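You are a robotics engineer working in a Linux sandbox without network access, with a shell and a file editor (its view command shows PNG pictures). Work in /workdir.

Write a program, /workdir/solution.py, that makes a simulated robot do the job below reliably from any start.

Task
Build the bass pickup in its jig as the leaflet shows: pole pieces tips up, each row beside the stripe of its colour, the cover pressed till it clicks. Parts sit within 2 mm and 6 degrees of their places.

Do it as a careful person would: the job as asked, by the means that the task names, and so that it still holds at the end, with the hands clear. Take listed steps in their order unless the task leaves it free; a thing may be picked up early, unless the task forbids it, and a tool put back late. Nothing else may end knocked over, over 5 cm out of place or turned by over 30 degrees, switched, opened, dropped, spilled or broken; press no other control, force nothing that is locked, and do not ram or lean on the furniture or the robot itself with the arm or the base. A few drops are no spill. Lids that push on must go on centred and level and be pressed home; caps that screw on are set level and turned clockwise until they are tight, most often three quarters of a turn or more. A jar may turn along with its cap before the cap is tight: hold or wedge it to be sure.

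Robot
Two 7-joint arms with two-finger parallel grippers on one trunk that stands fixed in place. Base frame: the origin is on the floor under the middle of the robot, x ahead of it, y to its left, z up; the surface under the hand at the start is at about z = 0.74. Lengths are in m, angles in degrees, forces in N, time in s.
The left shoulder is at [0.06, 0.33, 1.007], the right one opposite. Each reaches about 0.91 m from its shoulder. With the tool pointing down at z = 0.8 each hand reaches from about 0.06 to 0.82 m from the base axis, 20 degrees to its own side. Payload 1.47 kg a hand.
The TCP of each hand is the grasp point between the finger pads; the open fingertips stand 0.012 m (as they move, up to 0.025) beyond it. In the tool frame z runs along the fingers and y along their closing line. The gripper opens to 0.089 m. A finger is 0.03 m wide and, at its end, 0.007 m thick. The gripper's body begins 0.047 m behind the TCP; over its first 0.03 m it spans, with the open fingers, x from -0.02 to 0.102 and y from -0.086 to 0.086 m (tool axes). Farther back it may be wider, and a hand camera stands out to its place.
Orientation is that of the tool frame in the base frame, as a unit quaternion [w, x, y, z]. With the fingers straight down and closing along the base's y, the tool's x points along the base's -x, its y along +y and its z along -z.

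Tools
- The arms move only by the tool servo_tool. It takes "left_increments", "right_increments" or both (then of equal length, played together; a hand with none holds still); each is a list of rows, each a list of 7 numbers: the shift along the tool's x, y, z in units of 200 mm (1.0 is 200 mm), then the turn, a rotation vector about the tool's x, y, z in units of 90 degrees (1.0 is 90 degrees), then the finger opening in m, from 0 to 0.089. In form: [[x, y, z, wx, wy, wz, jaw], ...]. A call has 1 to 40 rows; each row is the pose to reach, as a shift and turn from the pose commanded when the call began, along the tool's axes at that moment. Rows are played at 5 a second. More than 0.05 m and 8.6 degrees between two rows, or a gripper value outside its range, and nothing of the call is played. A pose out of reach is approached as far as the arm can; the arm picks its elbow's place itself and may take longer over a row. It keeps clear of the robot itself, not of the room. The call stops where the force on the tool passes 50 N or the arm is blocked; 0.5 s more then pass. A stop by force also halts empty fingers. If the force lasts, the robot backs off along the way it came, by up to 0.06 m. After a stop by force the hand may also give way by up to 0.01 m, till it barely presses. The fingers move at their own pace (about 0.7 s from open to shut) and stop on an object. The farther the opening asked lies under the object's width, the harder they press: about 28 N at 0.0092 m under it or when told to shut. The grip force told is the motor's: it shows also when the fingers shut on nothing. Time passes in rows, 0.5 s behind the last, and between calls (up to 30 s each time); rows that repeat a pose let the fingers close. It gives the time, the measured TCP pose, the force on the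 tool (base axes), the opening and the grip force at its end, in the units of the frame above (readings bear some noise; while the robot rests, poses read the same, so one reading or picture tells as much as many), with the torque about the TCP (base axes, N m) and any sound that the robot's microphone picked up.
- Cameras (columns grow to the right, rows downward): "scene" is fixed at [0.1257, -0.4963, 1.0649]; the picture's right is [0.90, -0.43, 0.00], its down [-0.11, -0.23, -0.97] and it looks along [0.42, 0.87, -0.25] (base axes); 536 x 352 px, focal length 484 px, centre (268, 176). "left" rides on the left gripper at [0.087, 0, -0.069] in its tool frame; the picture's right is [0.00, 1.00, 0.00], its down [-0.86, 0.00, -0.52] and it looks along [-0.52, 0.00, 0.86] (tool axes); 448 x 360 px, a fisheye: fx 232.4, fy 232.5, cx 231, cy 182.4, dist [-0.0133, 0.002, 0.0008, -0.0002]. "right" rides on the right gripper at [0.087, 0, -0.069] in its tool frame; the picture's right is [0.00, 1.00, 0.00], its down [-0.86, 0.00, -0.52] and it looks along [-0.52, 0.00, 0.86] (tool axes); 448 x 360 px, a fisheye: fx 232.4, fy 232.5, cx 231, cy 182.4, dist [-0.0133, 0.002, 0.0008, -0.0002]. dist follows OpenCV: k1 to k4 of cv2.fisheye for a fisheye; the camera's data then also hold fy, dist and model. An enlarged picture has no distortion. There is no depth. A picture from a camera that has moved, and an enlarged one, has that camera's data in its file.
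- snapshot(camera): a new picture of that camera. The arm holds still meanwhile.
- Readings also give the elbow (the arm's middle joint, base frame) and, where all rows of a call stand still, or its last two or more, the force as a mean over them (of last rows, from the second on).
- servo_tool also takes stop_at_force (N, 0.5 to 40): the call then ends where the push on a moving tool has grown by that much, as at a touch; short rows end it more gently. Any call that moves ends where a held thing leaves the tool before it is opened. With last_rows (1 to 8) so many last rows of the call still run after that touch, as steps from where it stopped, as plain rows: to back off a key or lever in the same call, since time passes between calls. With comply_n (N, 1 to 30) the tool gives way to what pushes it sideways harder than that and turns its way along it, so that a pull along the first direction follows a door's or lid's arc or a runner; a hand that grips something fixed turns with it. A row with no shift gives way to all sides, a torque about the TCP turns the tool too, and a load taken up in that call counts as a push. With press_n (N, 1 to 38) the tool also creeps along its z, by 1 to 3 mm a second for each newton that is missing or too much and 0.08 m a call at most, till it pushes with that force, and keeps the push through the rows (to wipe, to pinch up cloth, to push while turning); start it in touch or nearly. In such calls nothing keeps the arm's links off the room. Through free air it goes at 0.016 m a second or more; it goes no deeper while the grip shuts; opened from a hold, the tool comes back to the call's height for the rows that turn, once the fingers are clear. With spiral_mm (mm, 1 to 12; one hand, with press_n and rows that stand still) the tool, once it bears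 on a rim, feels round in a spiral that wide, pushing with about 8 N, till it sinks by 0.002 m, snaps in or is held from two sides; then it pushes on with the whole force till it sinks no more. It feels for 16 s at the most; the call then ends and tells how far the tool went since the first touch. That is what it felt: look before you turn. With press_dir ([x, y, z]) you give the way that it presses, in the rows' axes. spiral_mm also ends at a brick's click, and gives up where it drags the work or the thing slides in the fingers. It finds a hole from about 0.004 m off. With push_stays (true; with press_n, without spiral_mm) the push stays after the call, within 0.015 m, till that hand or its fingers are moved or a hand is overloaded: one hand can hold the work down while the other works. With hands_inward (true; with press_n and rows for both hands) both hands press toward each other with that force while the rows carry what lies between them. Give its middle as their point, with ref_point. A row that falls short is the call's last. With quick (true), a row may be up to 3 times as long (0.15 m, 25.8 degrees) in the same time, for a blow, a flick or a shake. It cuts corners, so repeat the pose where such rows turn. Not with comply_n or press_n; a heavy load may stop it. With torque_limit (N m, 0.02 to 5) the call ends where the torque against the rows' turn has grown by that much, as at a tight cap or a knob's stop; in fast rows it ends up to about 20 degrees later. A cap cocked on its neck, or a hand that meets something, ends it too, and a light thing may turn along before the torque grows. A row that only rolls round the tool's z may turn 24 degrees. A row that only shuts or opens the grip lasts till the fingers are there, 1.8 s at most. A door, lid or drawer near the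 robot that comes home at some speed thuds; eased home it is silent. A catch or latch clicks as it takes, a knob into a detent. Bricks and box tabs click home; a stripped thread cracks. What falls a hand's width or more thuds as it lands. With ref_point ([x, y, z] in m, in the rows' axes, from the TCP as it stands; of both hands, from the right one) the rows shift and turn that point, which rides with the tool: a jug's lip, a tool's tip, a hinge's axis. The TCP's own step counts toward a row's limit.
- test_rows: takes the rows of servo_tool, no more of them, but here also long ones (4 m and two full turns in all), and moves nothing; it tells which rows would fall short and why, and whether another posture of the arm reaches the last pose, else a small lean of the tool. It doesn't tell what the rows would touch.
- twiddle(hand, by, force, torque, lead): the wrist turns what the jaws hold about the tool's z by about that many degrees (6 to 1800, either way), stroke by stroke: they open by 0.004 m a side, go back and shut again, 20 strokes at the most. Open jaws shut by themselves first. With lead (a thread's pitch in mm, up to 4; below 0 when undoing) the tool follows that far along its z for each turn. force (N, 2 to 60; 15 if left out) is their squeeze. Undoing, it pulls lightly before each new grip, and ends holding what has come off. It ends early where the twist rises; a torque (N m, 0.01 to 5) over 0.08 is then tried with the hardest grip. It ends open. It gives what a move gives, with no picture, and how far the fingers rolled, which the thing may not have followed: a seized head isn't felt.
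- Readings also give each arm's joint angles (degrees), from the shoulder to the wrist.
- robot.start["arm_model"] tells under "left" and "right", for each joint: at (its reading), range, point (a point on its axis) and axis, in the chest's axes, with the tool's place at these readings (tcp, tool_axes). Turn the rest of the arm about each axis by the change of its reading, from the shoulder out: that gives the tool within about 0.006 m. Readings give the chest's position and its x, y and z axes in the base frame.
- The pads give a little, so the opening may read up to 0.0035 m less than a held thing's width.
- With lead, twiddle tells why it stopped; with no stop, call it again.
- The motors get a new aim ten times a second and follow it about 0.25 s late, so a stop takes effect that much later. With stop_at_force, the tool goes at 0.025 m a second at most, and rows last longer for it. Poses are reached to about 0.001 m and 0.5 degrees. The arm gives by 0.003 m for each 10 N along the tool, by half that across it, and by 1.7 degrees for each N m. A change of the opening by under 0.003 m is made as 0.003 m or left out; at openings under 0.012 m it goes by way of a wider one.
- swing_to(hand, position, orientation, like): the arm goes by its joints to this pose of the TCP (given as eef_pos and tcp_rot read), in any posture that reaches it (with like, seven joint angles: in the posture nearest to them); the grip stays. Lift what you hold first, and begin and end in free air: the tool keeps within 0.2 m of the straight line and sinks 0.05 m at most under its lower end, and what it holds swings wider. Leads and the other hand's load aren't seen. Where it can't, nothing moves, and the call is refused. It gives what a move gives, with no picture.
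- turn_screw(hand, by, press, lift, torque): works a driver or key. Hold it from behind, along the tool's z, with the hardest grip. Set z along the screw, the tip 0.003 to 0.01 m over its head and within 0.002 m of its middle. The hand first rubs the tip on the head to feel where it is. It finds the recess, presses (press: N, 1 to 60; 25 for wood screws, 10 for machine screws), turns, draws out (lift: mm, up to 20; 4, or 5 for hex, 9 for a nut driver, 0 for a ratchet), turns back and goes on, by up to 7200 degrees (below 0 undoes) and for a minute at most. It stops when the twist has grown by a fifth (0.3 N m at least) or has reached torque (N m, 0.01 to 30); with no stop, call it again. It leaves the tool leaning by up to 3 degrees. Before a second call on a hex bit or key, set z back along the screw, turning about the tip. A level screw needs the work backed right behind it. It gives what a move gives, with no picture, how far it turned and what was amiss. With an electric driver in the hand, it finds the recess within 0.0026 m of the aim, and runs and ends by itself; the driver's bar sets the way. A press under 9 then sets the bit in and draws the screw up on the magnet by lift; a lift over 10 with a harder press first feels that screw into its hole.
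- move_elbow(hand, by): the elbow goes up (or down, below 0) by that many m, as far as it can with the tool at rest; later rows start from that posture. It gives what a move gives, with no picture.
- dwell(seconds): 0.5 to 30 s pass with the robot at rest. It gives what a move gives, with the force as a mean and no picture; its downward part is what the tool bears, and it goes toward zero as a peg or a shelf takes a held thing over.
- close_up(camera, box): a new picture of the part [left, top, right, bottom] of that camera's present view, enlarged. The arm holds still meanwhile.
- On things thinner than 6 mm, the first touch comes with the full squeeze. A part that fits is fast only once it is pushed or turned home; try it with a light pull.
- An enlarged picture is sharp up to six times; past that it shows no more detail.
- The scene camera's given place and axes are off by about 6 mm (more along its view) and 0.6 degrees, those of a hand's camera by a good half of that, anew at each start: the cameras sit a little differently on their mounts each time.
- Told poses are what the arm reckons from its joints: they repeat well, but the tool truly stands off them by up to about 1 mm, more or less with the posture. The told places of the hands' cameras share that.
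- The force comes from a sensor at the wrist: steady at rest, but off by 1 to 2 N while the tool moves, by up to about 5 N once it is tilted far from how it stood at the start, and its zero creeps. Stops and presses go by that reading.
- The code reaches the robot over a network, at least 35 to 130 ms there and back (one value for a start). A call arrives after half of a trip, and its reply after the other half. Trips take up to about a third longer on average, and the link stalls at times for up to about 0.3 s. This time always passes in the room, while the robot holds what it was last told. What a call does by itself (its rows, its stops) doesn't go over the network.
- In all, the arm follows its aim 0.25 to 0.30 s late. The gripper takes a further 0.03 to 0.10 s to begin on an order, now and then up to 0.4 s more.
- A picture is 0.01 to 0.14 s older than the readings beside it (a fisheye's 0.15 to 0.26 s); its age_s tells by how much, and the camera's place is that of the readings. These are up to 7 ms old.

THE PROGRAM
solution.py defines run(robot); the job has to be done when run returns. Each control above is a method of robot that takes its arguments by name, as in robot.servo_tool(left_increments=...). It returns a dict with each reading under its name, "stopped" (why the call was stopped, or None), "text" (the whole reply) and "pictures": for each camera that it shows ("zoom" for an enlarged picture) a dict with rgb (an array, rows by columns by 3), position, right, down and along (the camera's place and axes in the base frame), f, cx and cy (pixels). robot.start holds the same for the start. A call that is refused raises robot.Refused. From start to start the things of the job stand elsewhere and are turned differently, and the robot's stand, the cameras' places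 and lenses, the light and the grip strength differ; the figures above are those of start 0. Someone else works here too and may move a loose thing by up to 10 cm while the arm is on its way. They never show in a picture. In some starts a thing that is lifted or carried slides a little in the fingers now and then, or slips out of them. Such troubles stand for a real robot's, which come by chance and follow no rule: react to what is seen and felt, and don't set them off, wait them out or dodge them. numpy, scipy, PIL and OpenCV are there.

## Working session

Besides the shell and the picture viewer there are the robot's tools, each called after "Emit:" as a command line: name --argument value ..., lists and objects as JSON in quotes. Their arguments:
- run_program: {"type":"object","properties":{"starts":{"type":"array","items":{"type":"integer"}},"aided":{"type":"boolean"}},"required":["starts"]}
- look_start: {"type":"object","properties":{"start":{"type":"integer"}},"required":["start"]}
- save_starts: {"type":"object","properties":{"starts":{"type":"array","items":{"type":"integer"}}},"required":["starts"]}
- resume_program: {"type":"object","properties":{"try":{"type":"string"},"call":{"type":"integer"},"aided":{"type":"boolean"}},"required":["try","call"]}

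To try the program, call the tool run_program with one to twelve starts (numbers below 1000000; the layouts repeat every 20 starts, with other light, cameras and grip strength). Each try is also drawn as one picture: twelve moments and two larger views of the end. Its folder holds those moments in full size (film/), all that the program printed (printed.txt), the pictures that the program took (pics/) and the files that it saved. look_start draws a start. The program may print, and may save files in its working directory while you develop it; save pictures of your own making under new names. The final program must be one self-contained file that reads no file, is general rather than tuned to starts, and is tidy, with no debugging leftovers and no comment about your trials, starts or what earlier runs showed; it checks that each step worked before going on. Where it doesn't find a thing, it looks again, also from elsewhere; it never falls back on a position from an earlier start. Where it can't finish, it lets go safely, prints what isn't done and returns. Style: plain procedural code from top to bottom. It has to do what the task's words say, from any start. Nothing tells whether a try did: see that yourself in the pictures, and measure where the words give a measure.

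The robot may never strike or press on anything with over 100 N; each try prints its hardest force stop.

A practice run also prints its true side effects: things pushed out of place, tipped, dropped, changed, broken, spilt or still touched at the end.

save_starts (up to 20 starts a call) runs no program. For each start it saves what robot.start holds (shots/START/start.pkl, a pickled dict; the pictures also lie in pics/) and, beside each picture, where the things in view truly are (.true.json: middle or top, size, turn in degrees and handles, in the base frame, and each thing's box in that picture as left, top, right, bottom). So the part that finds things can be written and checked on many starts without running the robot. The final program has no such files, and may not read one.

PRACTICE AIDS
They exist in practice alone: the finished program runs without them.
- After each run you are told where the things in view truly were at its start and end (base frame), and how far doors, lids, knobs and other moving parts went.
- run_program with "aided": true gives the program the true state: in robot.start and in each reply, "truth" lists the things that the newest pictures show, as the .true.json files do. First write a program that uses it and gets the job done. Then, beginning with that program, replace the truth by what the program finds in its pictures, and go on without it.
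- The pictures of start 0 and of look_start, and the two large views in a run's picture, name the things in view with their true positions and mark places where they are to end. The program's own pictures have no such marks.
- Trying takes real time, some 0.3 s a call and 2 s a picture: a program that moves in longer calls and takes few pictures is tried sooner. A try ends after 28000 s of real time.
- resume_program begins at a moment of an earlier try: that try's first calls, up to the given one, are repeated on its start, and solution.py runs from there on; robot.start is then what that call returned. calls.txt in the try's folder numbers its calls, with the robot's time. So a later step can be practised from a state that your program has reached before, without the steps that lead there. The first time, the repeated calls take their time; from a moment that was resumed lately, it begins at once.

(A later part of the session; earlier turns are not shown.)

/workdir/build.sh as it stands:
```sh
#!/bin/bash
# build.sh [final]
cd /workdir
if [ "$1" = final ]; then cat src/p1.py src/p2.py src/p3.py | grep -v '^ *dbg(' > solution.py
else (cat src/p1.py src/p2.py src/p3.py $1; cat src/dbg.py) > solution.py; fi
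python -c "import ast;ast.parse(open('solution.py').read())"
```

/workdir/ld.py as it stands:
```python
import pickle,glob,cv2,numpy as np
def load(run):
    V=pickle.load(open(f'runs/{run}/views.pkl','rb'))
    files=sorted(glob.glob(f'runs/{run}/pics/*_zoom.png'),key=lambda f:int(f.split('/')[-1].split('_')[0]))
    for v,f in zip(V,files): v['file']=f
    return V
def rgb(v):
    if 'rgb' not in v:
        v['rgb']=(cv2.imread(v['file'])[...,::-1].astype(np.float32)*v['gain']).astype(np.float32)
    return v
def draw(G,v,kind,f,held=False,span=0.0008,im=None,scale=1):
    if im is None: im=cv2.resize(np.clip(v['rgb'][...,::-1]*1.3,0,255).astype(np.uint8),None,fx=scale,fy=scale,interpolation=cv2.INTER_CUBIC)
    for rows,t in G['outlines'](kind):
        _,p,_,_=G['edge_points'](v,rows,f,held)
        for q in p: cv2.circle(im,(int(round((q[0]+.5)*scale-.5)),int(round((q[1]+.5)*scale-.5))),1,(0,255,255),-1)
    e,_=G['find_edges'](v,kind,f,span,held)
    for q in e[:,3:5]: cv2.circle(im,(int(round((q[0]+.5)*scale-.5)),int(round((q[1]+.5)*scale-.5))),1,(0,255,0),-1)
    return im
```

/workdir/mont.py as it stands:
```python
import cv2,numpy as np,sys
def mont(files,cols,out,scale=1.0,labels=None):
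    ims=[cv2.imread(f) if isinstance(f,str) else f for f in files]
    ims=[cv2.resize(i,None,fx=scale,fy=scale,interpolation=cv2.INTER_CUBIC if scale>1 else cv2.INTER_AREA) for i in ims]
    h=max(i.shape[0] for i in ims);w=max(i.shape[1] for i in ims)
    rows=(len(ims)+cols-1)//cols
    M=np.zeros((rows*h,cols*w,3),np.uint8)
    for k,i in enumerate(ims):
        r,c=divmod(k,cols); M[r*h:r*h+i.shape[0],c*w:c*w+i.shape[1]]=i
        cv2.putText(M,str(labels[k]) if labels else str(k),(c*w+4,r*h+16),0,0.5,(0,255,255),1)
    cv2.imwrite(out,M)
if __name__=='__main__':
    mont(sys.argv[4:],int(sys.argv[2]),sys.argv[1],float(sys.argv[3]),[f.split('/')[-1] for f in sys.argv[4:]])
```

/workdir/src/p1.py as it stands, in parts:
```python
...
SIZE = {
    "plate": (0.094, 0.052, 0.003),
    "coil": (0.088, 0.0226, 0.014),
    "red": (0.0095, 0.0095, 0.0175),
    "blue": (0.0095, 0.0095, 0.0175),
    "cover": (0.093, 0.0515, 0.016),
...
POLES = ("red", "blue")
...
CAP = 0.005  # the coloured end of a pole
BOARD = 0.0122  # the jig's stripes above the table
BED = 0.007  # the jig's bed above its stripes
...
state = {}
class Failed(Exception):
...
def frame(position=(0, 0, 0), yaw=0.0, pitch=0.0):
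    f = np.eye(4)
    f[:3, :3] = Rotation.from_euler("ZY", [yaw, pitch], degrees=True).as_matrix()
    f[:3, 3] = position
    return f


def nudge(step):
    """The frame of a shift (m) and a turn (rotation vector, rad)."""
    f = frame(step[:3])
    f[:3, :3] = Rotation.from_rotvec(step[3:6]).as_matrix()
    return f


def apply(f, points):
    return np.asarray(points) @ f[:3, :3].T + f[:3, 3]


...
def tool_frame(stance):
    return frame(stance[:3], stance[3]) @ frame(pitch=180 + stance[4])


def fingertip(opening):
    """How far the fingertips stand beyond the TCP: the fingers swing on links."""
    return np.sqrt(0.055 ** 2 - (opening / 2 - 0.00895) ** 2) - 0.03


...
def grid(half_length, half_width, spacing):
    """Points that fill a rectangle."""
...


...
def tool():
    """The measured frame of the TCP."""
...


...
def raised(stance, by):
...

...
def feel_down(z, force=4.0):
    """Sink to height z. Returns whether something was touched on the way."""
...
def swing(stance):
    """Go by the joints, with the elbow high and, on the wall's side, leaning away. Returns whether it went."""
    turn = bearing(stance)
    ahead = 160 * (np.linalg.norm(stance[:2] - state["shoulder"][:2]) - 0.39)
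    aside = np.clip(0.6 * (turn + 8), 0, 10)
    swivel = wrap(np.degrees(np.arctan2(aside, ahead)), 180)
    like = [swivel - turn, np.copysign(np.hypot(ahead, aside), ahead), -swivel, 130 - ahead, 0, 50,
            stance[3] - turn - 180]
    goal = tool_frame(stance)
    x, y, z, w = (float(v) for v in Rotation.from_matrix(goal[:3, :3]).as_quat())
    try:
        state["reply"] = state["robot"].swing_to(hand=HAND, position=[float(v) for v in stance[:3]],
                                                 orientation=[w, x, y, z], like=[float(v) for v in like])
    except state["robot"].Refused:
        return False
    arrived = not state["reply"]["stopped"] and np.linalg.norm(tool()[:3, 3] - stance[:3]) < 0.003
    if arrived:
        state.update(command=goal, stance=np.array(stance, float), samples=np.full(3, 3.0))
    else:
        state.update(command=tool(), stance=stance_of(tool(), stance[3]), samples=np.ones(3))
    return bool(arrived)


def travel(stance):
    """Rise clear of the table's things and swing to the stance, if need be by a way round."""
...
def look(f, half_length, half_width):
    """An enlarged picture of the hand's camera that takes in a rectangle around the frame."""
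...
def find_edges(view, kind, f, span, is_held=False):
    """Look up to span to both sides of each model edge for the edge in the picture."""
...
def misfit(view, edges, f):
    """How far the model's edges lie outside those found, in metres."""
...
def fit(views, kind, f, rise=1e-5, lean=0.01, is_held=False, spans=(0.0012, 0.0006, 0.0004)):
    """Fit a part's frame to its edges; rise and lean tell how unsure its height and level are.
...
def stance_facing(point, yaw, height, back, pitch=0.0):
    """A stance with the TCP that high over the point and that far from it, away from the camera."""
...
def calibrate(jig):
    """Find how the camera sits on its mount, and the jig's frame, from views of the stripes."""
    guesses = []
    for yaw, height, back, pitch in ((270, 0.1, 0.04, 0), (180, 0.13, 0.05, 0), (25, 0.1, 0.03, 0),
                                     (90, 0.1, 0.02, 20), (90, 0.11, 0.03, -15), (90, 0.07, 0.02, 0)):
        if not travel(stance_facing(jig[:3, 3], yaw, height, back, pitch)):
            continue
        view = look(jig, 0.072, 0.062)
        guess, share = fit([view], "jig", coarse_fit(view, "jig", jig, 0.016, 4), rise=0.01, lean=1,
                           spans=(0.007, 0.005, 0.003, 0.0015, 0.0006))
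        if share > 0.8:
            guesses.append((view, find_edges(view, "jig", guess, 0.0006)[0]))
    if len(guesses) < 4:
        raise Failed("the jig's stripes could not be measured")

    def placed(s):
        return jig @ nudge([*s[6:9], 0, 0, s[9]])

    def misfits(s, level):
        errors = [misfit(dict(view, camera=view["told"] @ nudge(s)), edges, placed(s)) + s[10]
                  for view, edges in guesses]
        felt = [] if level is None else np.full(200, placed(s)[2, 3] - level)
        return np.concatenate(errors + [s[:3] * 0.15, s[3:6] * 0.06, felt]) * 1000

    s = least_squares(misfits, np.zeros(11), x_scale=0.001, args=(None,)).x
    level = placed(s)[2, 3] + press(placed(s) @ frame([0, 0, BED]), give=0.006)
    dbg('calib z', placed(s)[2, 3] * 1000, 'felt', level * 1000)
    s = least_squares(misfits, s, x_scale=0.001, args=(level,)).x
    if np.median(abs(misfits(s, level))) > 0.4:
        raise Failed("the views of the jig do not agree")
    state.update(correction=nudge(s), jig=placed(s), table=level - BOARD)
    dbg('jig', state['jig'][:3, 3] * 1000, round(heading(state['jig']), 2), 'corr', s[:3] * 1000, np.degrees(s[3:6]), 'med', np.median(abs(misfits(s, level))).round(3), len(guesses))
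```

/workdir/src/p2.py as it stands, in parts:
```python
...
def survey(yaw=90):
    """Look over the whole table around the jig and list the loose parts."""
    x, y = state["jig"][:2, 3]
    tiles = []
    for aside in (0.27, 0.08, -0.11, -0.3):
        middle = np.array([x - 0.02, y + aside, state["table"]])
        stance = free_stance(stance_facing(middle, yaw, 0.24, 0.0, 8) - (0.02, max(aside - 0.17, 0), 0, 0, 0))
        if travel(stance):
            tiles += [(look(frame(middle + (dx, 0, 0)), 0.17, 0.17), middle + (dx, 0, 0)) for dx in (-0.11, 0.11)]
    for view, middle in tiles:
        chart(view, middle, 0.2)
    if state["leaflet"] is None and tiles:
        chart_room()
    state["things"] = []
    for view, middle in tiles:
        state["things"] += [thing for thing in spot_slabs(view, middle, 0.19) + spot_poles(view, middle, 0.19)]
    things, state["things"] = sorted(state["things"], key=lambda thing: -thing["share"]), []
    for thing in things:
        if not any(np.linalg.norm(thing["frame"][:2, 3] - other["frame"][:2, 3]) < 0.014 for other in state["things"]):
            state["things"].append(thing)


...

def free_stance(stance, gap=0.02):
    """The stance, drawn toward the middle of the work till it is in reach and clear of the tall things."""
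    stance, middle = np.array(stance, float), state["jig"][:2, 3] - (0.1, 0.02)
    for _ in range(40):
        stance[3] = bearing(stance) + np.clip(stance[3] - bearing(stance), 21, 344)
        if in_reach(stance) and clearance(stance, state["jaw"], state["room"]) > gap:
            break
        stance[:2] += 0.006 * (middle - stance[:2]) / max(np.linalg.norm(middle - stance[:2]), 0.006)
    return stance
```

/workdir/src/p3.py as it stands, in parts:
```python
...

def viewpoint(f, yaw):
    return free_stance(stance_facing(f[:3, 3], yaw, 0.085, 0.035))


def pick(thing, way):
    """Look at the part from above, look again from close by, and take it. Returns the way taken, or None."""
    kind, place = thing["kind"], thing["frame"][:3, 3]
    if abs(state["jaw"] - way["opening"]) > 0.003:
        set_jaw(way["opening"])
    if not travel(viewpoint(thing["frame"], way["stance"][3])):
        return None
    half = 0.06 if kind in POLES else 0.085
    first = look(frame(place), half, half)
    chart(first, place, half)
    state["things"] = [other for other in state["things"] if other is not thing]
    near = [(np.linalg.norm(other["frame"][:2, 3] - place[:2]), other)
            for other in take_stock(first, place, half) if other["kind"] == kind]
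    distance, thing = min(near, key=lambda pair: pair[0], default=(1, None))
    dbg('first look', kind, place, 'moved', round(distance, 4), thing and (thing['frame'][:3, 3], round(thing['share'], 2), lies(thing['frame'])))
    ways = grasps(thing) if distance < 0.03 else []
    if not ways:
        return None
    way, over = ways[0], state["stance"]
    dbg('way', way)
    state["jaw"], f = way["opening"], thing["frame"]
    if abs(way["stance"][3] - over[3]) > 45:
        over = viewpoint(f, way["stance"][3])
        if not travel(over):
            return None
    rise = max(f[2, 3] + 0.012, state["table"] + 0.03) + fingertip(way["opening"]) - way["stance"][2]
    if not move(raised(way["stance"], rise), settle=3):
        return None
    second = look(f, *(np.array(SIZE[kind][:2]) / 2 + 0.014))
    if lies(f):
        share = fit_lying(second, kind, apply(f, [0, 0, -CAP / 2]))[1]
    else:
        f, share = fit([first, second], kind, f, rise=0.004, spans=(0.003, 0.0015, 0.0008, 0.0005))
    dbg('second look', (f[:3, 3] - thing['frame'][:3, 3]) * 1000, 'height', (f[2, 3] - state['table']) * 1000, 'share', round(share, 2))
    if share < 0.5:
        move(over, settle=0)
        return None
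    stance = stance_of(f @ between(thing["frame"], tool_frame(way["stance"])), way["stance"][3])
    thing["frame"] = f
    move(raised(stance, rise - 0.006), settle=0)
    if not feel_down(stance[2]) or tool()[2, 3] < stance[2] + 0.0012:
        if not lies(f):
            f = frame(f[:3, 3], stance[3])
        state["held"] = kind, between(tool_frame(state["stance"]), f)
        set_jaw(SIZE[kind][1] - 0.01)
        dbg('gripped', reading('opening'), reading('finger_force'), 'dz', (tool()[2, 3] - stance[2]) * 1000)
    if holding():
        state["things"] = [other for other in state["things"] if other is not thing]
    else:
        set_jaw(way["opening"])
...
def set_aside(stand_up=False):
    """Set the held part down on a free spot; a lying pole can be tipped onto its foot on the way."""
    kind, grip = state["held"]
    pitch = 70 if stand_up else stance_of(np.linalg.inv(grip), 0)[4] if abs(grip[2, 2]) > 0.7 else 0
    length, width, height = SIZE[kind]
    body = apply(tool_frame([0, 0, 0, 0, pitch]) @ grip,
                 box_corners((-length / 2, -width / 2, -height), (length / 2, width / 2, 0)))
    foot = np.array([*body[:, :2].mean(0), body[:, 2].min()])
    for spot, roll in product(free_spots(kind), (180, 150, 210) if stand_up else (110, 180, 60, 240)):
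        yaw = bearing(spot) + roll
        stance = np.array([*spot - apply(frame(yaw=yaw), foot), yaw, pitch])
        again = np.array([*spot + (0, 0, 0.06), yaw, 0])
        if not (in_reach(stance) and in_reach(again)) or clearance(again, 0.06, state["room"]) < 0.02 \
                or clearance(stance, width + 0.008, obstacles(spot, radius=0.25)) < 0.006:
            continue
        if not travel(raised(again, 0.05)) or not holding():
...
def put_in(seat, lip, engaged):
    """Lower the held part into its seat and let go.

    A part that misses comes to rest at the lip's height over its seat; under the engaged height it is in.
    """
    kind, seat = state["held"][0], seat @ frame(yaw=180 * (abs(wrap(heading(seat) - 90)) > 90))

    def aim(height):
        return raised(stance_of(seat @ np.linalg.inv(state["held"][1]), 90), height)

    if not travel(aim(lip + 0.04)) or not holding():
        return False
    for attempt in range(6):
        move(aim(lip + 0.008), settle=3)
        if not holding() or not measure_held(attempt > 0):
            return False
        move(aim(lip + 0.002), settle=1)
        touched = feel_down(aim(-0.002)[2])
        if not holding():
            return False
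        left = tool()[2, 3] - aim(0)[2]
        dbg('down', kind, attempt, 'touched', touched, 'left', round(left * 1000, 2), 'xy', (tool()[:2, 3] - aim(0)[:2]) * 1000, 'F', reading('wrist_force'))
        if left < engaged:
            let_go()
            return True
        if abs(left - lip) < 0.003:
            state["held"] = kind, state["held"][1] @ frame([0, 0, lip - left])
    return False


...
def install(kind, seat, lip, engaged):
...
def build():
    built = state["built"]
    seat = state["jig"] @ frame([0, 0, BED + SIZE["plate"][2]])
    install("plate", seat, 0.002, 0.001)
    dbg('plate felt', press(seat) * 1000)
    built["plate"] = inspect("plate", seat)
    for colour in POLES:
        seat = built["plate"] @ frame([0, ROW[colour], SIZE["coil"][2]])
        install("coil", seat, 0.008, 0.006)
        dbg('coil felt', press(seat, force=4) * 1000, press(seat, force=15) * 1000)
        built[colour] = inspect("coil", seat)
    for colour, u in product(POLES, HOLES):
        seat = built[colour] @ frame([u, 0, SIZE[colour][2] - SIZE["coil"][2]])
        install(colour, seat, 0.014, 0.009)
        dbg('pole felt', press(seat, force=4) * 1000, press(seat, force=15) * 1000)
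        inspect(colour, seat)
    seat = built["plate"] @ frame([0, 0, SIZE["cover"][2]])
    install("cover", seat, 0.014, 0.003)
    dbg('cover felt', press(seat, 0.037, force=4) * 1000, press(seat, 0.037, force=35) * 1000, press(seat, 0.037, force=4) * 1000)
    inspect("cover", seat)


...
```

```bash
cd /workdir && cat runs/013_start3/log.txt | cut -c1-330
```

```text
[27s v7 c18] calib z 753.9162514236301 felt 753.0330901930099
[27s v7 c18] jig [578.2601 170.4032 753.0489] -90.88 corr [ 1.9911 -1.8178 -1.7328] [-0.1996 -0.6214  0.6735] med 0.084 6
[35s v15 c31] things plate [0.6203 0.3484 0.7546] 1.00; red [ 0.5669 -0.0441  0.7583] 1.00; blue [0.5171 0.046  0.7638] 1.00; blue [ 0.582  -0.0967  0.7583] 1.00; blue [0.4804 0.0169 0.7638] 0.92; cover [ 0.6481 -0.0077  0.7572] 0.90; coil [0.4169 0.4131 0.7526] 0.70; blue [ 0.428  -0.1281  0.7583] 0.63; coil [0.4511 0.1589 0.75
[44s v16 c34] first look plate [0.6203 0.3484 0.7546] moved 0.0017 (array([0.6186, 0.3486, 0.7557]), 1.0, np.False_)
[44s v16 c34] way {'stance': array([ 0.6186,  0.3486,  0.772 , 59.6731,  0.    ]), 'opening': 0.06, 'square': True, 'cost': np.float64(6.0653722765165666e-05), 'gap': 0.05, 'merit': np.float64(0.004939346277234835)}
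[47s v17 c36] second look [ 0.14   -0.0333 -0.0947] height 14.76752375016388 share 0.91
[51s v17 c39] gripped 0.0521 24.9 dz 0.10887544596860366
[55s v18 c43] held plate change [ 0.2641 -0.7462 -0.0942] [-0.5632 -0.3456 -0.9114] share 0.82
[58s v18 c45] down plate 0 touched True left 1.16 xy [0.4243 0.1636] F [-0.1, -0.1, 0.3]
[59s v19 c47] held plate change [-0.1203 -0.0096 -0.0001] [ 0.3289 -0.3033 -0.1744] share 0.73
[62s v19 c49] down plate 1 touched True left 1.7 xy [0.42   0.0614] F [-0.1, -0.1, 0.2]
[63s v20 c51] held plate change [-0.5885  0.1133 -0.0003] [ 0.0283  0.2009 -0.0567] share 0.52
[65s v20 c53] down plate 2 touched True left 1.9 xy [ 0.4066 -0.3714] F [0.0, -0.2, 0.4]
[67s v21 c55] held plate change [ 0.0858 -0.1337 -0.0003] [-0.0307 -0.2953  0.0056] share 0.6
[69s v21 c57] down plate 3 touched True left 2.0 xy [ 0.7323 -0.2657] F [0.2, -0.1, 0.1]
[71s v22 c59] held plate change [-0.1412 -0.2022 -0.0003] [-0.068  -0.1545 -0.0702] share 0.58
[73s v22 c61] down plate 4 touched True left 1.8 xy [ 0.7146 -0.6495] F [0.1, 0.2, 0.1]
[74s v23 c63] held plate change [-0.1696  0.0763 -0.0003] [ 0.0085 -0.1452 -0.0241] share 0.54
[77s v23 c65] down plate 5 touched True left 2.1 xy [ 0.4377 -0.8555] F [0.1, 0.0, 0.6]
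[84s v23 c69] set aside plate [0.458  0.27   0.7408] [  0.4569   0.2708   0.759  101.4432   1.0431] dz 3.9731552326086605
[89s v24 c74] first look plate [0.458  0.27   0.7438] moved 0.0009 (array([0.4575, 0.2708, 0.7434]), 1.0, np.False_)
[89s v24 c74] way {'stance': array([  0.4575,   0.2708,   0.7641, 100.4613,   0.    ]), 'opening': 0.06, 'square': True, 'cost': np.float64(2.092268518661649e-05), 'gap': 0.006022042504766373, 'merit': np.float64(0.004979077314813384)}
[91s v25 c76] second look [ 0.23    0.4537 -0.219 ] height 2.3666009698090074 share 0.45
[93s v26 c79] first look plate [0.4575 0.2708 0.7434] moved 0.0003 (array([0.4578, 0.2707, 0.7434]), 1.0, np.False_)
[93s v26 c79] way {'stance': array([  0.4578,   0.2707,   0.7641, 100.4807,   0.    ]), 'opening': 0.06, 'square': True, 'cost': np.float64(2.0961417833095964e-05), 'gap': 0.005931755106659692, 'merit': np.float64(0.004979038582166904)}
[95s v27 c81] second look [ 0.0846 -0.0567  0.2337] height 2.764996790547869 share 0.91
[100s v27 c84] gripped 0.0425 0.7 dz 2.1427193953788004
[100s v27 c84] LOST plate 0.0425
[104s v28 c88] first look plate [0.4579 0.2707 0.7436] moved 0.0054 (array([0.4633, 0.2707, 0.7434]), 1.0, np.False_)
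[104s v28 c88] way {'stance': array([ 0.4633,  0.2707,  0.7641, 99.5802,  0.    ]), 'opening': 0.06, 'square': True, 'cost': np.float64(1.9160353544278278e-05), 'gap': 0.0056061061851165606, 'merit': np.float64(0.004980839646455722)}
[106s v29 c90] second look [ 0.1946 -0.3035  1.0052] height 3.6018568425900677 share 0.62
[111s v29 c93] gripped 0.0425 0.0 dz 1.2712443738400747
[111s v29 c93] LOST plate 0.0425
[114s v30 c97] first look plate [0.4635 0.2704 0.7444] moved 0.0091 (array([0.4725, 0.2716, 0.7438]), 1.0, np.False_)
[114s v30 c97] way {'stance': array([ 0.4725,  0.2716,  0.7641, 98.1656,  0.    ]), 'opening': 0.06, 'square': True, 'cost': np.float64(1.6331252528365298e-05), 'gap': 0.0052549970988099715, 'merit': np.float64(0.004983668747471635)}
[116s v31 c99] second look [ 0.5351 -0.0187  0.3048] height 3.2832789598816747 share 0.58
[121s v31 c102] gripped 0.0415 0.6 dz 2.1715665447590293
[121s v31 c102] LOST plate 0.0415
[126s v32 c106] first look plate [0.473  0.2716 0.7441] moved 0.0059 (array([0.4788, 0.2724, 0.7434]), 1.0, np.False_)
[126s v32 c106] way {'stance': array([ 0.4788,  0.2724,  0.7641, 97.0917,  0.    ]), 'opening': 0.06, 'square': True, 'cost': np.float64(1.4183345790343422e-05), 'gap': 0.005538141000900693, 'merit': np.float64(0.004985816654209657)}
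[128s v33 c108] second look [ 0.1113 -0.1196  0.4125] height 2.97621074819987 share 0.8
[132s v33 c111] gripped 0.0415 0.1 dz 2.2639319089805543
[132s v33 c111] LOST plate 0.0415
[136s v34 c115] first look plate [0.479  0.2723 0.7438] moved 0.0069 (array([0.4858, 0.2723, 0.7435]), 1.0, np.False_)
[136s v34 c115] way {'stance': array([ 0.4858,  0.2723,  0.7641, 95.5128,  0.    ]), 'opening': 0.06, 'square': True, 'cost': np.float64(1.1025525271419268e-05), 'gap': 0.005594315135447012, 'merit': np.float64(0.00498897447472858)}
[138s v35 c117] second look [ 0.0805 -0.2659  0.8922] height 3.5605287750785086 share 0.68
[143s v35 c120] gripped 0.042 1.7 dz 1.5841903212262531
[143s v35 c120] LOST plate 0.042
[146s v36 c124] first look plate [0.4859 0.2721 0.7444] moved 0.0081 (array([0.4939, 0.2732, 0.7429]), 1.0, np.False_)
[178s v60 c160] Not done: no plate part could be found and taken.
[182s v60 c161] real 232 views 60
```

```bash
cd /workdir && cat > show.py <<'EOF'
"""show.py run n1 n2 ... : montage of views; suffix h draws the held model"""
import sys
exec(open('src/p1.py').read())
from ld import *
from mont import mont
V=load(sys.argv[1]); ims=[];lab=[]
for a in sys.argv[2:]:
    n=int(a.rstrip('h')); v=rgb(V[n]); state['leaflet']=v['leaflet']
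    if a.endswith('h') and v['held']:
        k,g=v['held']; ims.append(draw(globals(),v,k,v['tool']@g,True))
    else: ims.append(cv2.imread(v['file']))
    lab.append(f"{n} {v['caller'][1]}")
mont(ims,min(len(ims),4),'tmp/m.png',1.0 if len(ims)<=4 else 0.85,lab)
EOF
python show.py 013_start3 16 17h 18h 24
```

```text
(no output)
```

View /workdir/tmp/m.png

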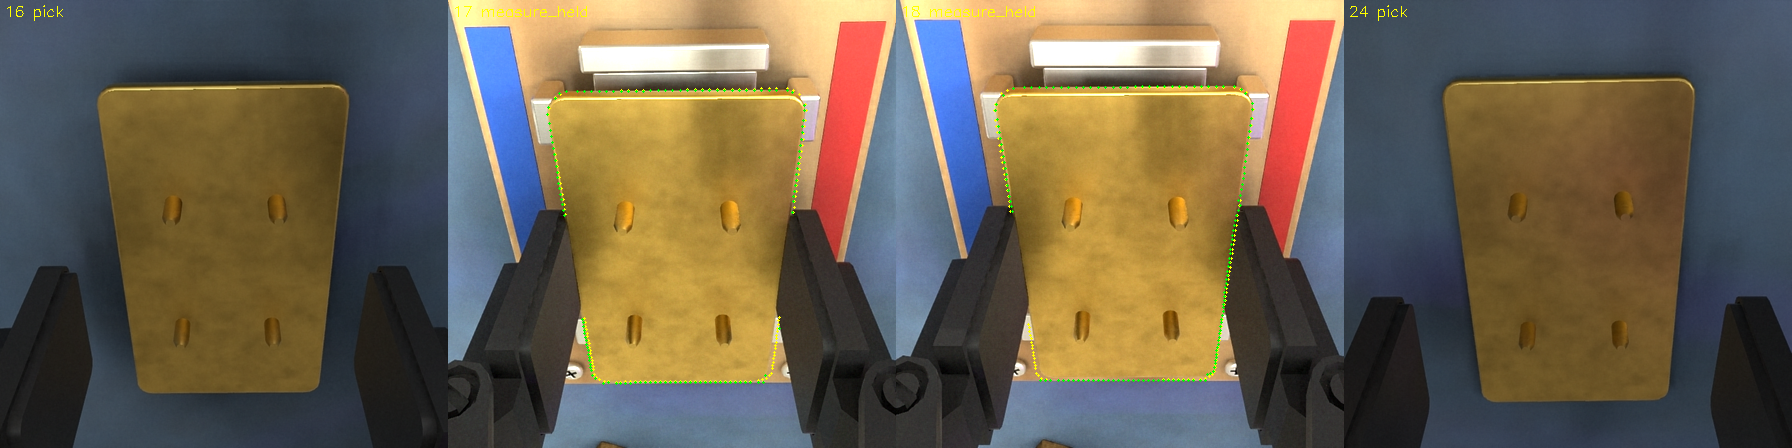

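```bash
cd /workdir && cat > ed.py <<'EOF'
def edit(path):
    class E:
        def __enter__(s): s.t=open(path).read(); return s
        def __exit__(s,e,*a):
            if e is None: open(path,'w').write(s.t)
        def rep(s,a,b):
            assert s.t.count(a)==1,(a,s.t.count(a)); s.t=s.t.replace(a,b)
        def between(s,a,b,new):
            i=s.t.index(a); j=s.t.index(b,i) if b else len(s.t); s.t=s.t[:i]+new+s.t[j:]
    return E()
EOF
python - <<'EOF'
from ed import edit
with edit('src/p1.py') as e:
    e.between('    for yaw, height, back, pitch in ((270','        view = look(jig, 0.072','''    for yaw, height, back, aside in ((270, 0.1, 0.04, 0), (180, 0.12, 0.05, 0), (90, 0.13, 0.02, -0.07),
                                     (90, 0.13, 0.07, 0), (90, 0.11, 0, 0.04), (90, 0.06, 0.03, 0)):
        if not travel(stance_facing(jig[:3, 3] + (aside, 0, 0), yaw, height, back)):
            continue
''')
    e.rep('guesses.append((view, find_edges(view, "jig", guess, 0.0006)[0]))','guesses.append((view, find_edges(view, "jig", guess, 0.0006)[0], 1 if yaw == 90 else 0.25))')
    e.rep('''        errors = [misfit(dict(view, camera=view["told"] @ nudge(s)), edges, placed(s)) + s[10]
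                  for view, edges in guesses]''','''        errors = [weight * (misfit(dict(view, camera=view["told"] @ nudge(s)), edges, placed(s)) + s[10])
                  for view, edges, weight in guesses]''')
    e.rep('placed(s)[2, 3] - level)\n        return','placed(s)[2, 3] - level)\n        return')
    e.rep('give=0.006)','give=0.012)')
    e.rep('BOARD = 0.0122','BOARD = 0.0124')
with edit('src/p3.py') as e:
    e.rep('''    if not feel_down(stance[2]) or tool()[2, 3] < stance[2] + 0.0012:
''','''    near_table = stance[2] - fingertip(SIZE[kind][1]) < state["table"] + 0.002
    feel_down(stance[2] - 0.003 * near_table, 3)
    if tool()[2, 3] < stance[2] + 0.0012:
''')
    e.rep('install("plate", seat, 0.002, 0.001)','install("plate", seat, 0.002, 0.0015)')
    e.rep('''    foot = np.array([*body[:, :2].mean(0), body[:, 2].min()])''','''    tips = apply(tool_frame([0, 0, 0, 0, pitch]), grid(0.016, 0, 0.02) + (0, 0, fingertip(width)))
    foot = np.array([*body[:, :2].mean(0), min(body[:, 2].min(), tips[:, 2].min())])''')
    e.rep('''        if abs(left - lip) < 0.003:''','''        if abs(left - lip) < 0.003 and kind in POLES:''')
EOF
./build.sh
```

```text
(no output)
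```

Emit:
run_program --starts '[3]'

```text
start 3: the program ran to its end; ended at 156 s after 134 calls; force stops 0; side effects: none; picture: runs/014_start3/film.png
truly, at the start (base frame, m): brass base plate middle [0.619, 0.348, 0.757], turned -119.0 degrees; pickup coil middle [0.415, 0.409, 0.747], turned -119.0 degrees; pickup coil middle [0.452, 0.158, 0.747], turned 20.0 degrees; red-tipped pole piece middle [0.446, 0.104, 0.749], turned -7.0 degrees; blue-tipped pole piece middle [0.48, 0.015, 0.754], turned -90.0 degrees; blue-tipped pole piece middle [0.579, -0.097, 0.749], turned 152.0 degrees; red-tipped pole piece middle [0.417, 0.021, 0.749], turned 1.0 degrees; blue-tipped pole piece middle [0.516, 0.045, 0.754], turned -90.0 degrees; red-tipped pole piece middle [0.406, 0.057, 0.749], turned -48.0 degrees; red-tipped pole piece middle [0.567, -0.045, 0.749], turned -27.0 degrees; blue-tipped pole piece middle [0.43, -0.131, 0.749], turned -167.0 degrees; eight-hole pickup cover middle [0.648, -0.007, 0.748], turned -60.0 degrees; magnet block middle [0.498, 0.0, 0.745], turned -90.0 degrees; white power lead middle [0.466, -0.21, 0.742]; white power plug middle [0.577, -0.186, 0.745], turned 90.0 degrees; white power plug middle [0.577, -0.234, 0.745], turned 90.0 degrees
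truly, at the end (base frame, m): brass base plate middle [0.579, 0.169, 0.765], turned -90.0 degrees; pickup coil middle [0.415, 0.409, 0.747], turned -119.0 degrees; pickup coil middle [0.567, 0.169, 0.77], turned 90.0 degrees; red-tipped pole piece middle [0.446, 0.104, 0.749], turned -7.0 degrees; blue-tipped pole piece middle [0.48, 0.015, 0.754], turned -90.0 degrees; blue-tipped pole piece middle [0.579, -0.097, 0.749], turned 152.0 degrees; red-tipped pole piece middle [0.417, 0.021, 0.749], turned 1.0 degrees; blue-tipped pole piece middle [0.516, 0.045, 0.754], turned -90.0 degrees; red-tipped pole piece middle [0.406, 0.057, 0.749], turned -48.0 degrees; red-tipped pole piece middle [0.567, -0.045, 0.749], turned -27.0 degrees; blue-tipped pole piece middle [0.43, -0.131, 0.749], turned -167.0 degrees; eight-hole pickup cover middle [0.648, -0.007, 0.748], turned -60.0 degrees; white power plug middle [0.577, -0.186, 0.745], turned 90.0 degrees; white power lead middle [0.466, -0.21, 0.742]; white power plug middle [0.577, -0.234, 0.745], turned 90.0 degrees; magnet block middle [0.498, 0.0, 0.745], turned -90.0 degrees
```

```bash
cd /workdir && cat runs/014_start3/log.txt | grep -v '] way' | cut -c1-250
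```

```text
[27s v7 c18] calib z 753.3371476686369 felt 753.0330901930099
[27s v7 c18] jig [578.6096 170.3639 753.0331] -89.73 corr [ 0.5947 -1.6229 -1.7537] [-0.1539  0.0048 -0.2742] med 0.041 6
[35s v15 c31] things plate [0.6187 0.3494 0.7542] 1.00; red [ 0.5676 -0.0478  0.7581] 1.00; blue [ 0.5789 -0.0972  0.7581] 1.00; blue [0.4796 0.0121 0.7636] 0.93; cover [ 0.6487 -0.0066  0.7574] 0.90; blue [0.5166 0.0447 0.7636] 0.88; coil [0.4139 0.
[42s v16 c34] first look plate [0.6187 0.3494 0.7542] moved 0.001 (array([0.6191, 0.3485, 0.7559]), 1.0, np.False_)
[45s v17 c36] second look [ 0.0122  0.4834 -1.2422] height 14.006543587334775 share 0.59
[49s v17 c39] gripped 0.0521 24.4 dz 0.2698556086271342
[54s v18 c43] held plate change [-0.2827 -0.2644  0.5557] [ 0.1486 -0.0101 -0.1242] share 0.82
[57s v18 c45] down plate 0 touched True left 0.63 xy [ 0.1976 -0.3474] F [-0.1, -0.2, 0.1]
[64s v18 c50] plate felt -0.20003491314968258
[65s v19 c52] inspect plate [ 0.2823  0.2903 -0.2303] [0.1868 0.6007 0.1508] share 0.99
[69s v20 c55] first look coil [0.4139 0.4117 0.753 ] moved 0.0023 (array([0.4152, 0.4098, 0.7541]), 0.85, np.False_)
[71s v21 c57] second look [ 0.1006 -0.3387  0.8658] height 14.32465234418534 share 0.73
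[72s v21 c59]     servo_tool [0.4178, 0.3995, 0.7796] stopped: stopped in row 5 (left hand): the arm was blocked (forearm on something outside); the commanded pose is now the measured one J [-68.2, 4.1, 56.3, 151.3, -10.7, 26.0, -121.3] F [-0.1, -0.1
[79s v22 c63] first look coil [0.4153 0.4095 0.755 ] moved 1 None
[81s v23 c65] first look coil [0.452  0.1581 0.7534] moved 0.001 (array([0.452 , 0.1591, 0.7534]), 0.81, np.False_)
[83s v24 c67] second look [-0.0474 -0.0313  0.4123] height 13.20867708915019 share 0.82
[87s v24 c70] gripped 0.0228 25.6 dz 0.008460197961412952
[92s v25 c74] held coil change [ 0.352  -0.3784  0.2515] [ 0.0615 -0.2554 -0.1736] share 0.69
[95s v25 c76] down coil 0 touched True left 0.2 xy [ 0.3957 -0.0301] F [-0.1, 0.1, 0.6]
[106s v25 c84] coil felt 0.33028784125344046 0.33028784125344046
[108s v26 c86] inspect coil [ 0.4917  0.5057 -1.3089] [ 0.3774  1.1856 -0.2804] share 0.83
[122s v35 c101] first look coil [0.4138 0.4117 0.7527] moved 0.0027 (array([0.4158, 0.4098, 0.7549]), 0.84, np.False_)
[124s v36 c103] second look [ 0.0511  0.1556 -0.4841] height 13.78226936635485 share 0.81
[125s v36 c105]     servo_tool [0.4179, 0.4003, 0.7806] stopped: stopped in row 5 (left hand): the arm was blocked (forearm on something outside); the commanded pose is now the measured one J [-69.1, 4.0, 57.3, 151.1, -10.9, 26.5, -121.2] F [-0.3, -0
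[131s v37 c109] first look coil [0.4158 0.4099 0.7544] moved 1 None
[152s v53 c133] Not done: no coil part could be found and taken.
[156s v53 c134] real 216 views 53
```

```bash
cd /workdir && python show.py 014_start3 20 21 22 25h 26 37 19 24
```

```text
(no output)
```

View /workdir/tmp/m.png

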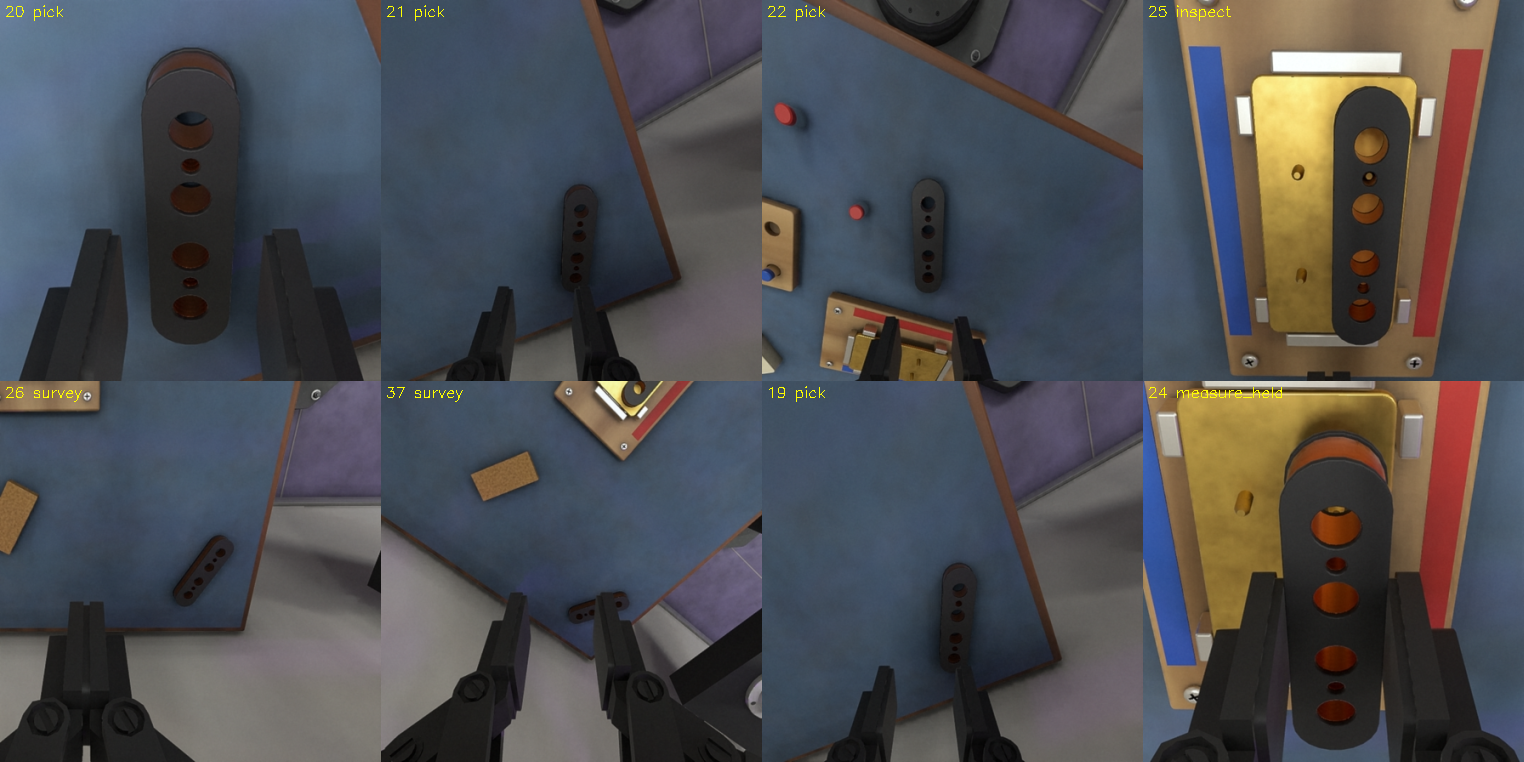

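```bash
cd /workdir && python - <<'EOF'
from ed import edit
with edit('src/p1.py') as e:
    e.between('    ahead = 160 * (np.linalg','    goal = tool_frame(stance)\n    x, y, z, w','''    ahead = 160 * (np.linalg.norm(stance[:2] - state["shoulder"][:2]) - 0.39) - 90 * (stance[2] - 0.82)
    swivel = np.clip(1.5 * (turn + 10), 0, 35) * np.clip(ahead / 15, 0, 1)
    like = [swivel - turn, ahead, -swivel, 130 - ahead, 0, 50, stance[3] - turn - 180]
''')
with edit('src/p2.py') as e:
    e.rep('''        stance = free_stance(stance_facing(middle, yaw, 0.24, 0.0, 8) - (0.02, max(aside - 0.17, 0), 0, 0, 0))
        if travel(stance):''','''        if travel(viewpoint(middle - (0.02, max(aside - 0.17, 0), 0), yaw, 0.24, 0.01)):''')
    e.rep('def free_stance(stance, gap=0.02):','def free_stance(stance, gap=0.015):')
    e.t+='''

def viewpoint(point, yaw, height=0.085, back=0.035):
    """A free stance to look at the point from; where it has to stand back, it is higher, to see past the fingers."""
    stance = free_stance(stance_facing(point, yaw, height, back))
    beyond = (point - stance[:3]) @ frame(yaw=stance[3])[:3, 0]
    return free_stance(raised(stance, max(beyond + 0.01, 0)))
'''
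with edit('src/p3.py') as e:
    e.between('def viewpoint(','def pick(','')
    e.rep('viewpoint(thing["frame"], way["stance"][3])','viewpoint(place, way["stance"][3])')
    e.rep('viewpoint(f, way["stance"][3])','viewpoint(f[:3, 3], way["stance"][3])')
    e.rep('''        f, share = fit([first, second], kind, f, rise=0.004, spans=(0.003, 0.0015, 0.0008, 0.0005))
''','''        f = fit([first, second], kind, f, rise=0.004, spans=(0.003, 0.0015, 0.0008))[0]
        f, share = fit([second], kind, f, spans=(0.001, 0.0005))
''')
EOF
./build.sh
```

```text
(no output)
```

Emit:
run_program --starts '[3]'

```text
start 3: the program ran to its end; ended at 121 s after 90 calls; force stops 2, the hardest at 50 N; side effects: none; picture: runs/015_start3/film.png
truly, at the start (base frame, m): brass base plate middle [0.619, 0.348, 0.757], turned -119.0 degrees; pickup coil middle [0.415, 0.409, 0.747], turned -119.0 degrees; pickup coil middle [0.452, 0.158, 0.747], turned 20.0 degrees; red-tipped pole piece middle [0.446, 0.104, 0.749], turned -7.0 degrees; blue-tipped pole piece middle [0.48, 0.015, 0.754], turned -90.0 degrees; blue-tipped pole piece middle [0.579, -0.097, 0.749], turned 152.0 degrees; red-tipped pole piece middle [0.417, 0.021, 0.749], turned 1.0 degrees; blue-tipped pole piece middle [0.516, 0.045, 0.754], turned -90.0 degrees; red-tipped pole piece middle [0.406, 0.057, 0.749], turned -48.0 degrees; red-tipped pole piece middle [0.567, -0.045, 0.749], turned -27.0 degrees; blue-tipped pole piece middle [0.43, -0.131, 0.749], turned -167.0 degrees; eight-hole pickup cover middle [0.648, -0.007, 0.748], turned -60.0 degrees; magnet block middle [0.498, 0.0, 0.745], turned -90.0 degrees; white power lead middle [0.466, -0.21, 0.742]; white power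 plug middle [0.577, -0.186, 0.745], turned 90.0 degrees; white power plug middle [0.577, -0.234, 0.745], turned 90.0 degrees
truly, at the end (base frame, m): brass base plate middle [0.578, 0.17, 0.765], turned -90.0 degrees; pickup coil middle [0.415, 0.409, 0.747], turned -119.0 degrees; pickup coil middle [0.452, 0.158, 0.747], turned 20.0 degrees; red-tipped pole piece middle [0.446, 0.104, 0.749], turned -7.0 degrees; blue-tipped pole piece middle [0.48, 0.015, 0.754], turned -90.0 degrees; blue-tipped pole piece middle [0.579, -0.097, 0.749], turned 152.0 degrees; red-tipped pole piece middle [0.417, 0.021, 0.749], turned 1.0 degrees; blue-tipped pole piece middle [0.516, 0.045, 0.754], turned -90.0 degrees; red-tipped pole piece middle [0.406, 0.057, 0.749], turned -48.0 degrees; red-tipped pole piece middle [0.567, -0.045, 0.749], turned -27.0 degrees; blue-tipped pole piece middle [0.43, -0.131, 0.749], turned -167.0 degrees; eight-hole pickup cover middle [0.648, -0.007, 0.748], turned -60.0 degrees; small cork block middle [0.619, 0.348, 0.746], turned -119.0 degrees; yellow patch lead middle [0.456, -0.32, 0.743]; white power lead middle [0.466, -0.21, 0.742]; yellow patch plug middle [0.567, -0.344, 0.747], turned 90.0 degrees
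```

```bash
cd /workdir && cat runs/015_start3/log.txt | grep -v '] way' | grep -v 'first look' | tail -n +9 | cut -c1-200
```

```text
[62s v19 c52] inspect plate [0.534  0.075  0.0857] [-0.5808  1.1279  0.2152] share 0.97
[64s v19 c54]     swing_to [0.4515, 0.3966, 0.8449] stopped: stopped (left hand): the arm was blocked; the commanded pose is now the measured one J [-6.8, -2.5, -2.9, 142.1, -0.3, 40.1, -126.5] F [0.2
[72s v19 c59]     swing_to [0.4416, 0.3944, 0.8475] stopped: stopped (left hand): the arm was blocked; the commanded pose is now the measured one J [-3.9, -4.4, -5.8, 143.5, -0.2, 41.3, -131.2] F [0.2
[74s v19 c60]     swing_to [0.442, 0.3975, 0.8461] stopped: stopped (left hand): the arm was blocked (forearm on something outside); the commanded pose is now the measured one J [-4.1, -4.5, -5.8, 144
[77s v19 c62]     swing_to [0.4414, 0.3945, 0.8466] stopped: stopped (left hand): the arm was blocked; the commanded pose is now the measured one J [-3.7, -4.5, -6.1, 143.9, 0.0, 40.6, -131.5] F [-0.1
[81s v19 c65]     swing_to [0.4416, 0.3944, 0.8466] stopped: stopped (left hand): the arm was blocked; the commanded pose is now the measured one J [-3.8, -4.2, -6.0, 143.4, -0.2, 41.3, -131.5] F [-0.
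[83s v19 c66]     swing_to [0.4411, 0.3972, 0.8458] stopped: stopped (left hand): the arm was blocked (forearm on something outside); the commanded pose is now the measured one J [-4.0, -4.3, -5.9, 14
[86s v19 c68]     swing_to [0.443, 0.3963, 0.8465] stopped: stopped (left hand): the arm was blocked (forearm on something outside); the commanded pose is now the measured one J [-4.9, -4.3, -5.0, 143
[88s v19 c69]     swing_to [0.4414, 0.398, 0.845] stopped: stopped (left hand): the arm was blocked (forearm on something outside); the commanded pose is now the measured one J [-5.0, -4.4, -5.0, 144.
[91s v19 c71]     swing_to [0.4425, 0.396, 0.8468] stopped: stopped (left hand): the arm was blocked (forearm on something outside); the commanded pose is now the measured one J [-4.8, -4.5, -5.1, 144
[93s v19 c72]     swing_to [0.4419, 0.3979, 0.8459] stopped: stopped (left hand): the arm was blocked (forearm on something outside); the commanded pose is now the measured one J [-4.9, -4.5, -5.1, 14
[96s v19 c74]     swing_to [0.4417, 0.3967, 0.8455] stopped: stopped (left hand): the arm was blocked (forearm on something outside); the commanded pose is now the measured one J [-2.1, -4.4, -7.7, 14
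[98s v19 c75]     swing_to [0.4414, 0.3965, 0.8453] stopped: stopped (left hand): the arm was blocked (forearm on something outside); the commanded pose is now the measured one J [-2.1, -4.4, -7.7, 14
[100s v19 c77]     swing_to [0.442, 0.3938, 0.848] stopped: stopped (left hand): the arm was blocked; the commanded pose is now the measured one J [-4.4, -4.3, -5.3, 143.2, 0.1, 41.6, -131.8] F [-0.1,
[102s v19 c78]     swing_to [0.4419, 0.396, 0.8464] stopped: stopped (left hand): the arm was blocked (forearm on something outside); the commanded pose is now the measured one J [-4.6, -4.3, -5.2, 14
[105s v19 c80]     swing_to [0.4407, 0.3938, 0.8465] stopped: stopped (left hand): the force on the tool passed its limit at 50 N (the readings are from after the stop); the commanded pose is now the 
[107s v19 c81]     swing_to [0.4423, 0.3953, 0.8459] stopped: stopped (left hand): the arm was blocked (forearm on something outside); the commanded pose is now the measured one J [-2.3, -4.4, -7.5, 1
[109s v19 c83]     swing_to [0.4413, 0.394, 0.8473] stopped: stopped (left hand): the arm was blocked; the commanded pose is now the measured one J [-2.7, -4.5, -7.1, 143.8, -0.1, 40.9, -131.4] F [-0.
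[114s v19 c86]     swing_to [0.442, 0.3969, 0.8459] stopped: stopped (left hand): the arm was blocked (forearm on something outside); the commanded pose is now the measured one J [-3.4, -4.4, -6.4, 14
[116s v19 c87]     swing_to [0.4418, 0.3974, 0.8455] stopped: stopped (left hand): the arm was blocked (forearm on something outside); the commanded pose is now the measured one J [-3.5, -4.5, -6.4, 1
[118s v19 c89]     swing_to [0.4417, 0.3939, 0.8472] stopped: stopped (left hand): the arm was blocked; the commanded pose is now the measured one J [-1.7, -4.2, -8.0, 143.4, -0.4, 41.3, -131.1] F [-0
[120s v19 c89] Not done: no coil part could be found and taken.
[120s v19 c90]     servo_tool [0.4398, 0.3889, 0.865] stopped: stopped in row 3 (left hand): the force on the tool passed its limit at 50 N (the readings are from after the stop); the commanded pose i
[121s v19 c90] real 125 views 19
```

```bash
cd /workdir && ls runs/015_start3/film | head -20; python mont.py tmp/m.png 2 1.3 $(ls runs/015_start3/film/* | sed -n '8p;9p') shots/3/pics/000_scene.png shots/9/pics/000_scene.png; grep -h "blocked" runs/015_start3/log.txt | head -3 | cut -c1-400
```

```text
00_0s.png
01_13s.png
02_24s.png
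03_29s.png
04_43s.png
05_55s.png
06_66s.png
07_79s.png
08_91s.png
09_98s.png
10_109s.png
11_121s.png
[64s v19 c54]     swing_to [0.4515, 0.3966, 0.8449] stopped: stopped (left hand): the arm was blocked; the commanded pose is now the measured one J [-6.8, -2.5, -2.9, 142.1, -0.3, 40.1, -126.5] F [0.2, -0.1, 0.1] []
[72s v19 c59]     swing_to [0.4416, 0.3944, 0.8475] stopped: stopped (left hand): the arm was blocked; the commanded pose is now the measured one J [-3.9, -4.4, -5.8, 143.5, -0.2, 41.3, -131.2] F [0.2, -0.3, 0.3] []
[74s v19 c60]     swing_to [0.442, 0.3975, 0.8461] stopped: stopped (left hand): the arm was blocked (forearm on something outside); the commanded pose is now the measured one J [-4.1, -4.5, -5.8, 144.1, -1.2, 39.9, -130.4] F [0.0, -0.1, 0.0] []
```

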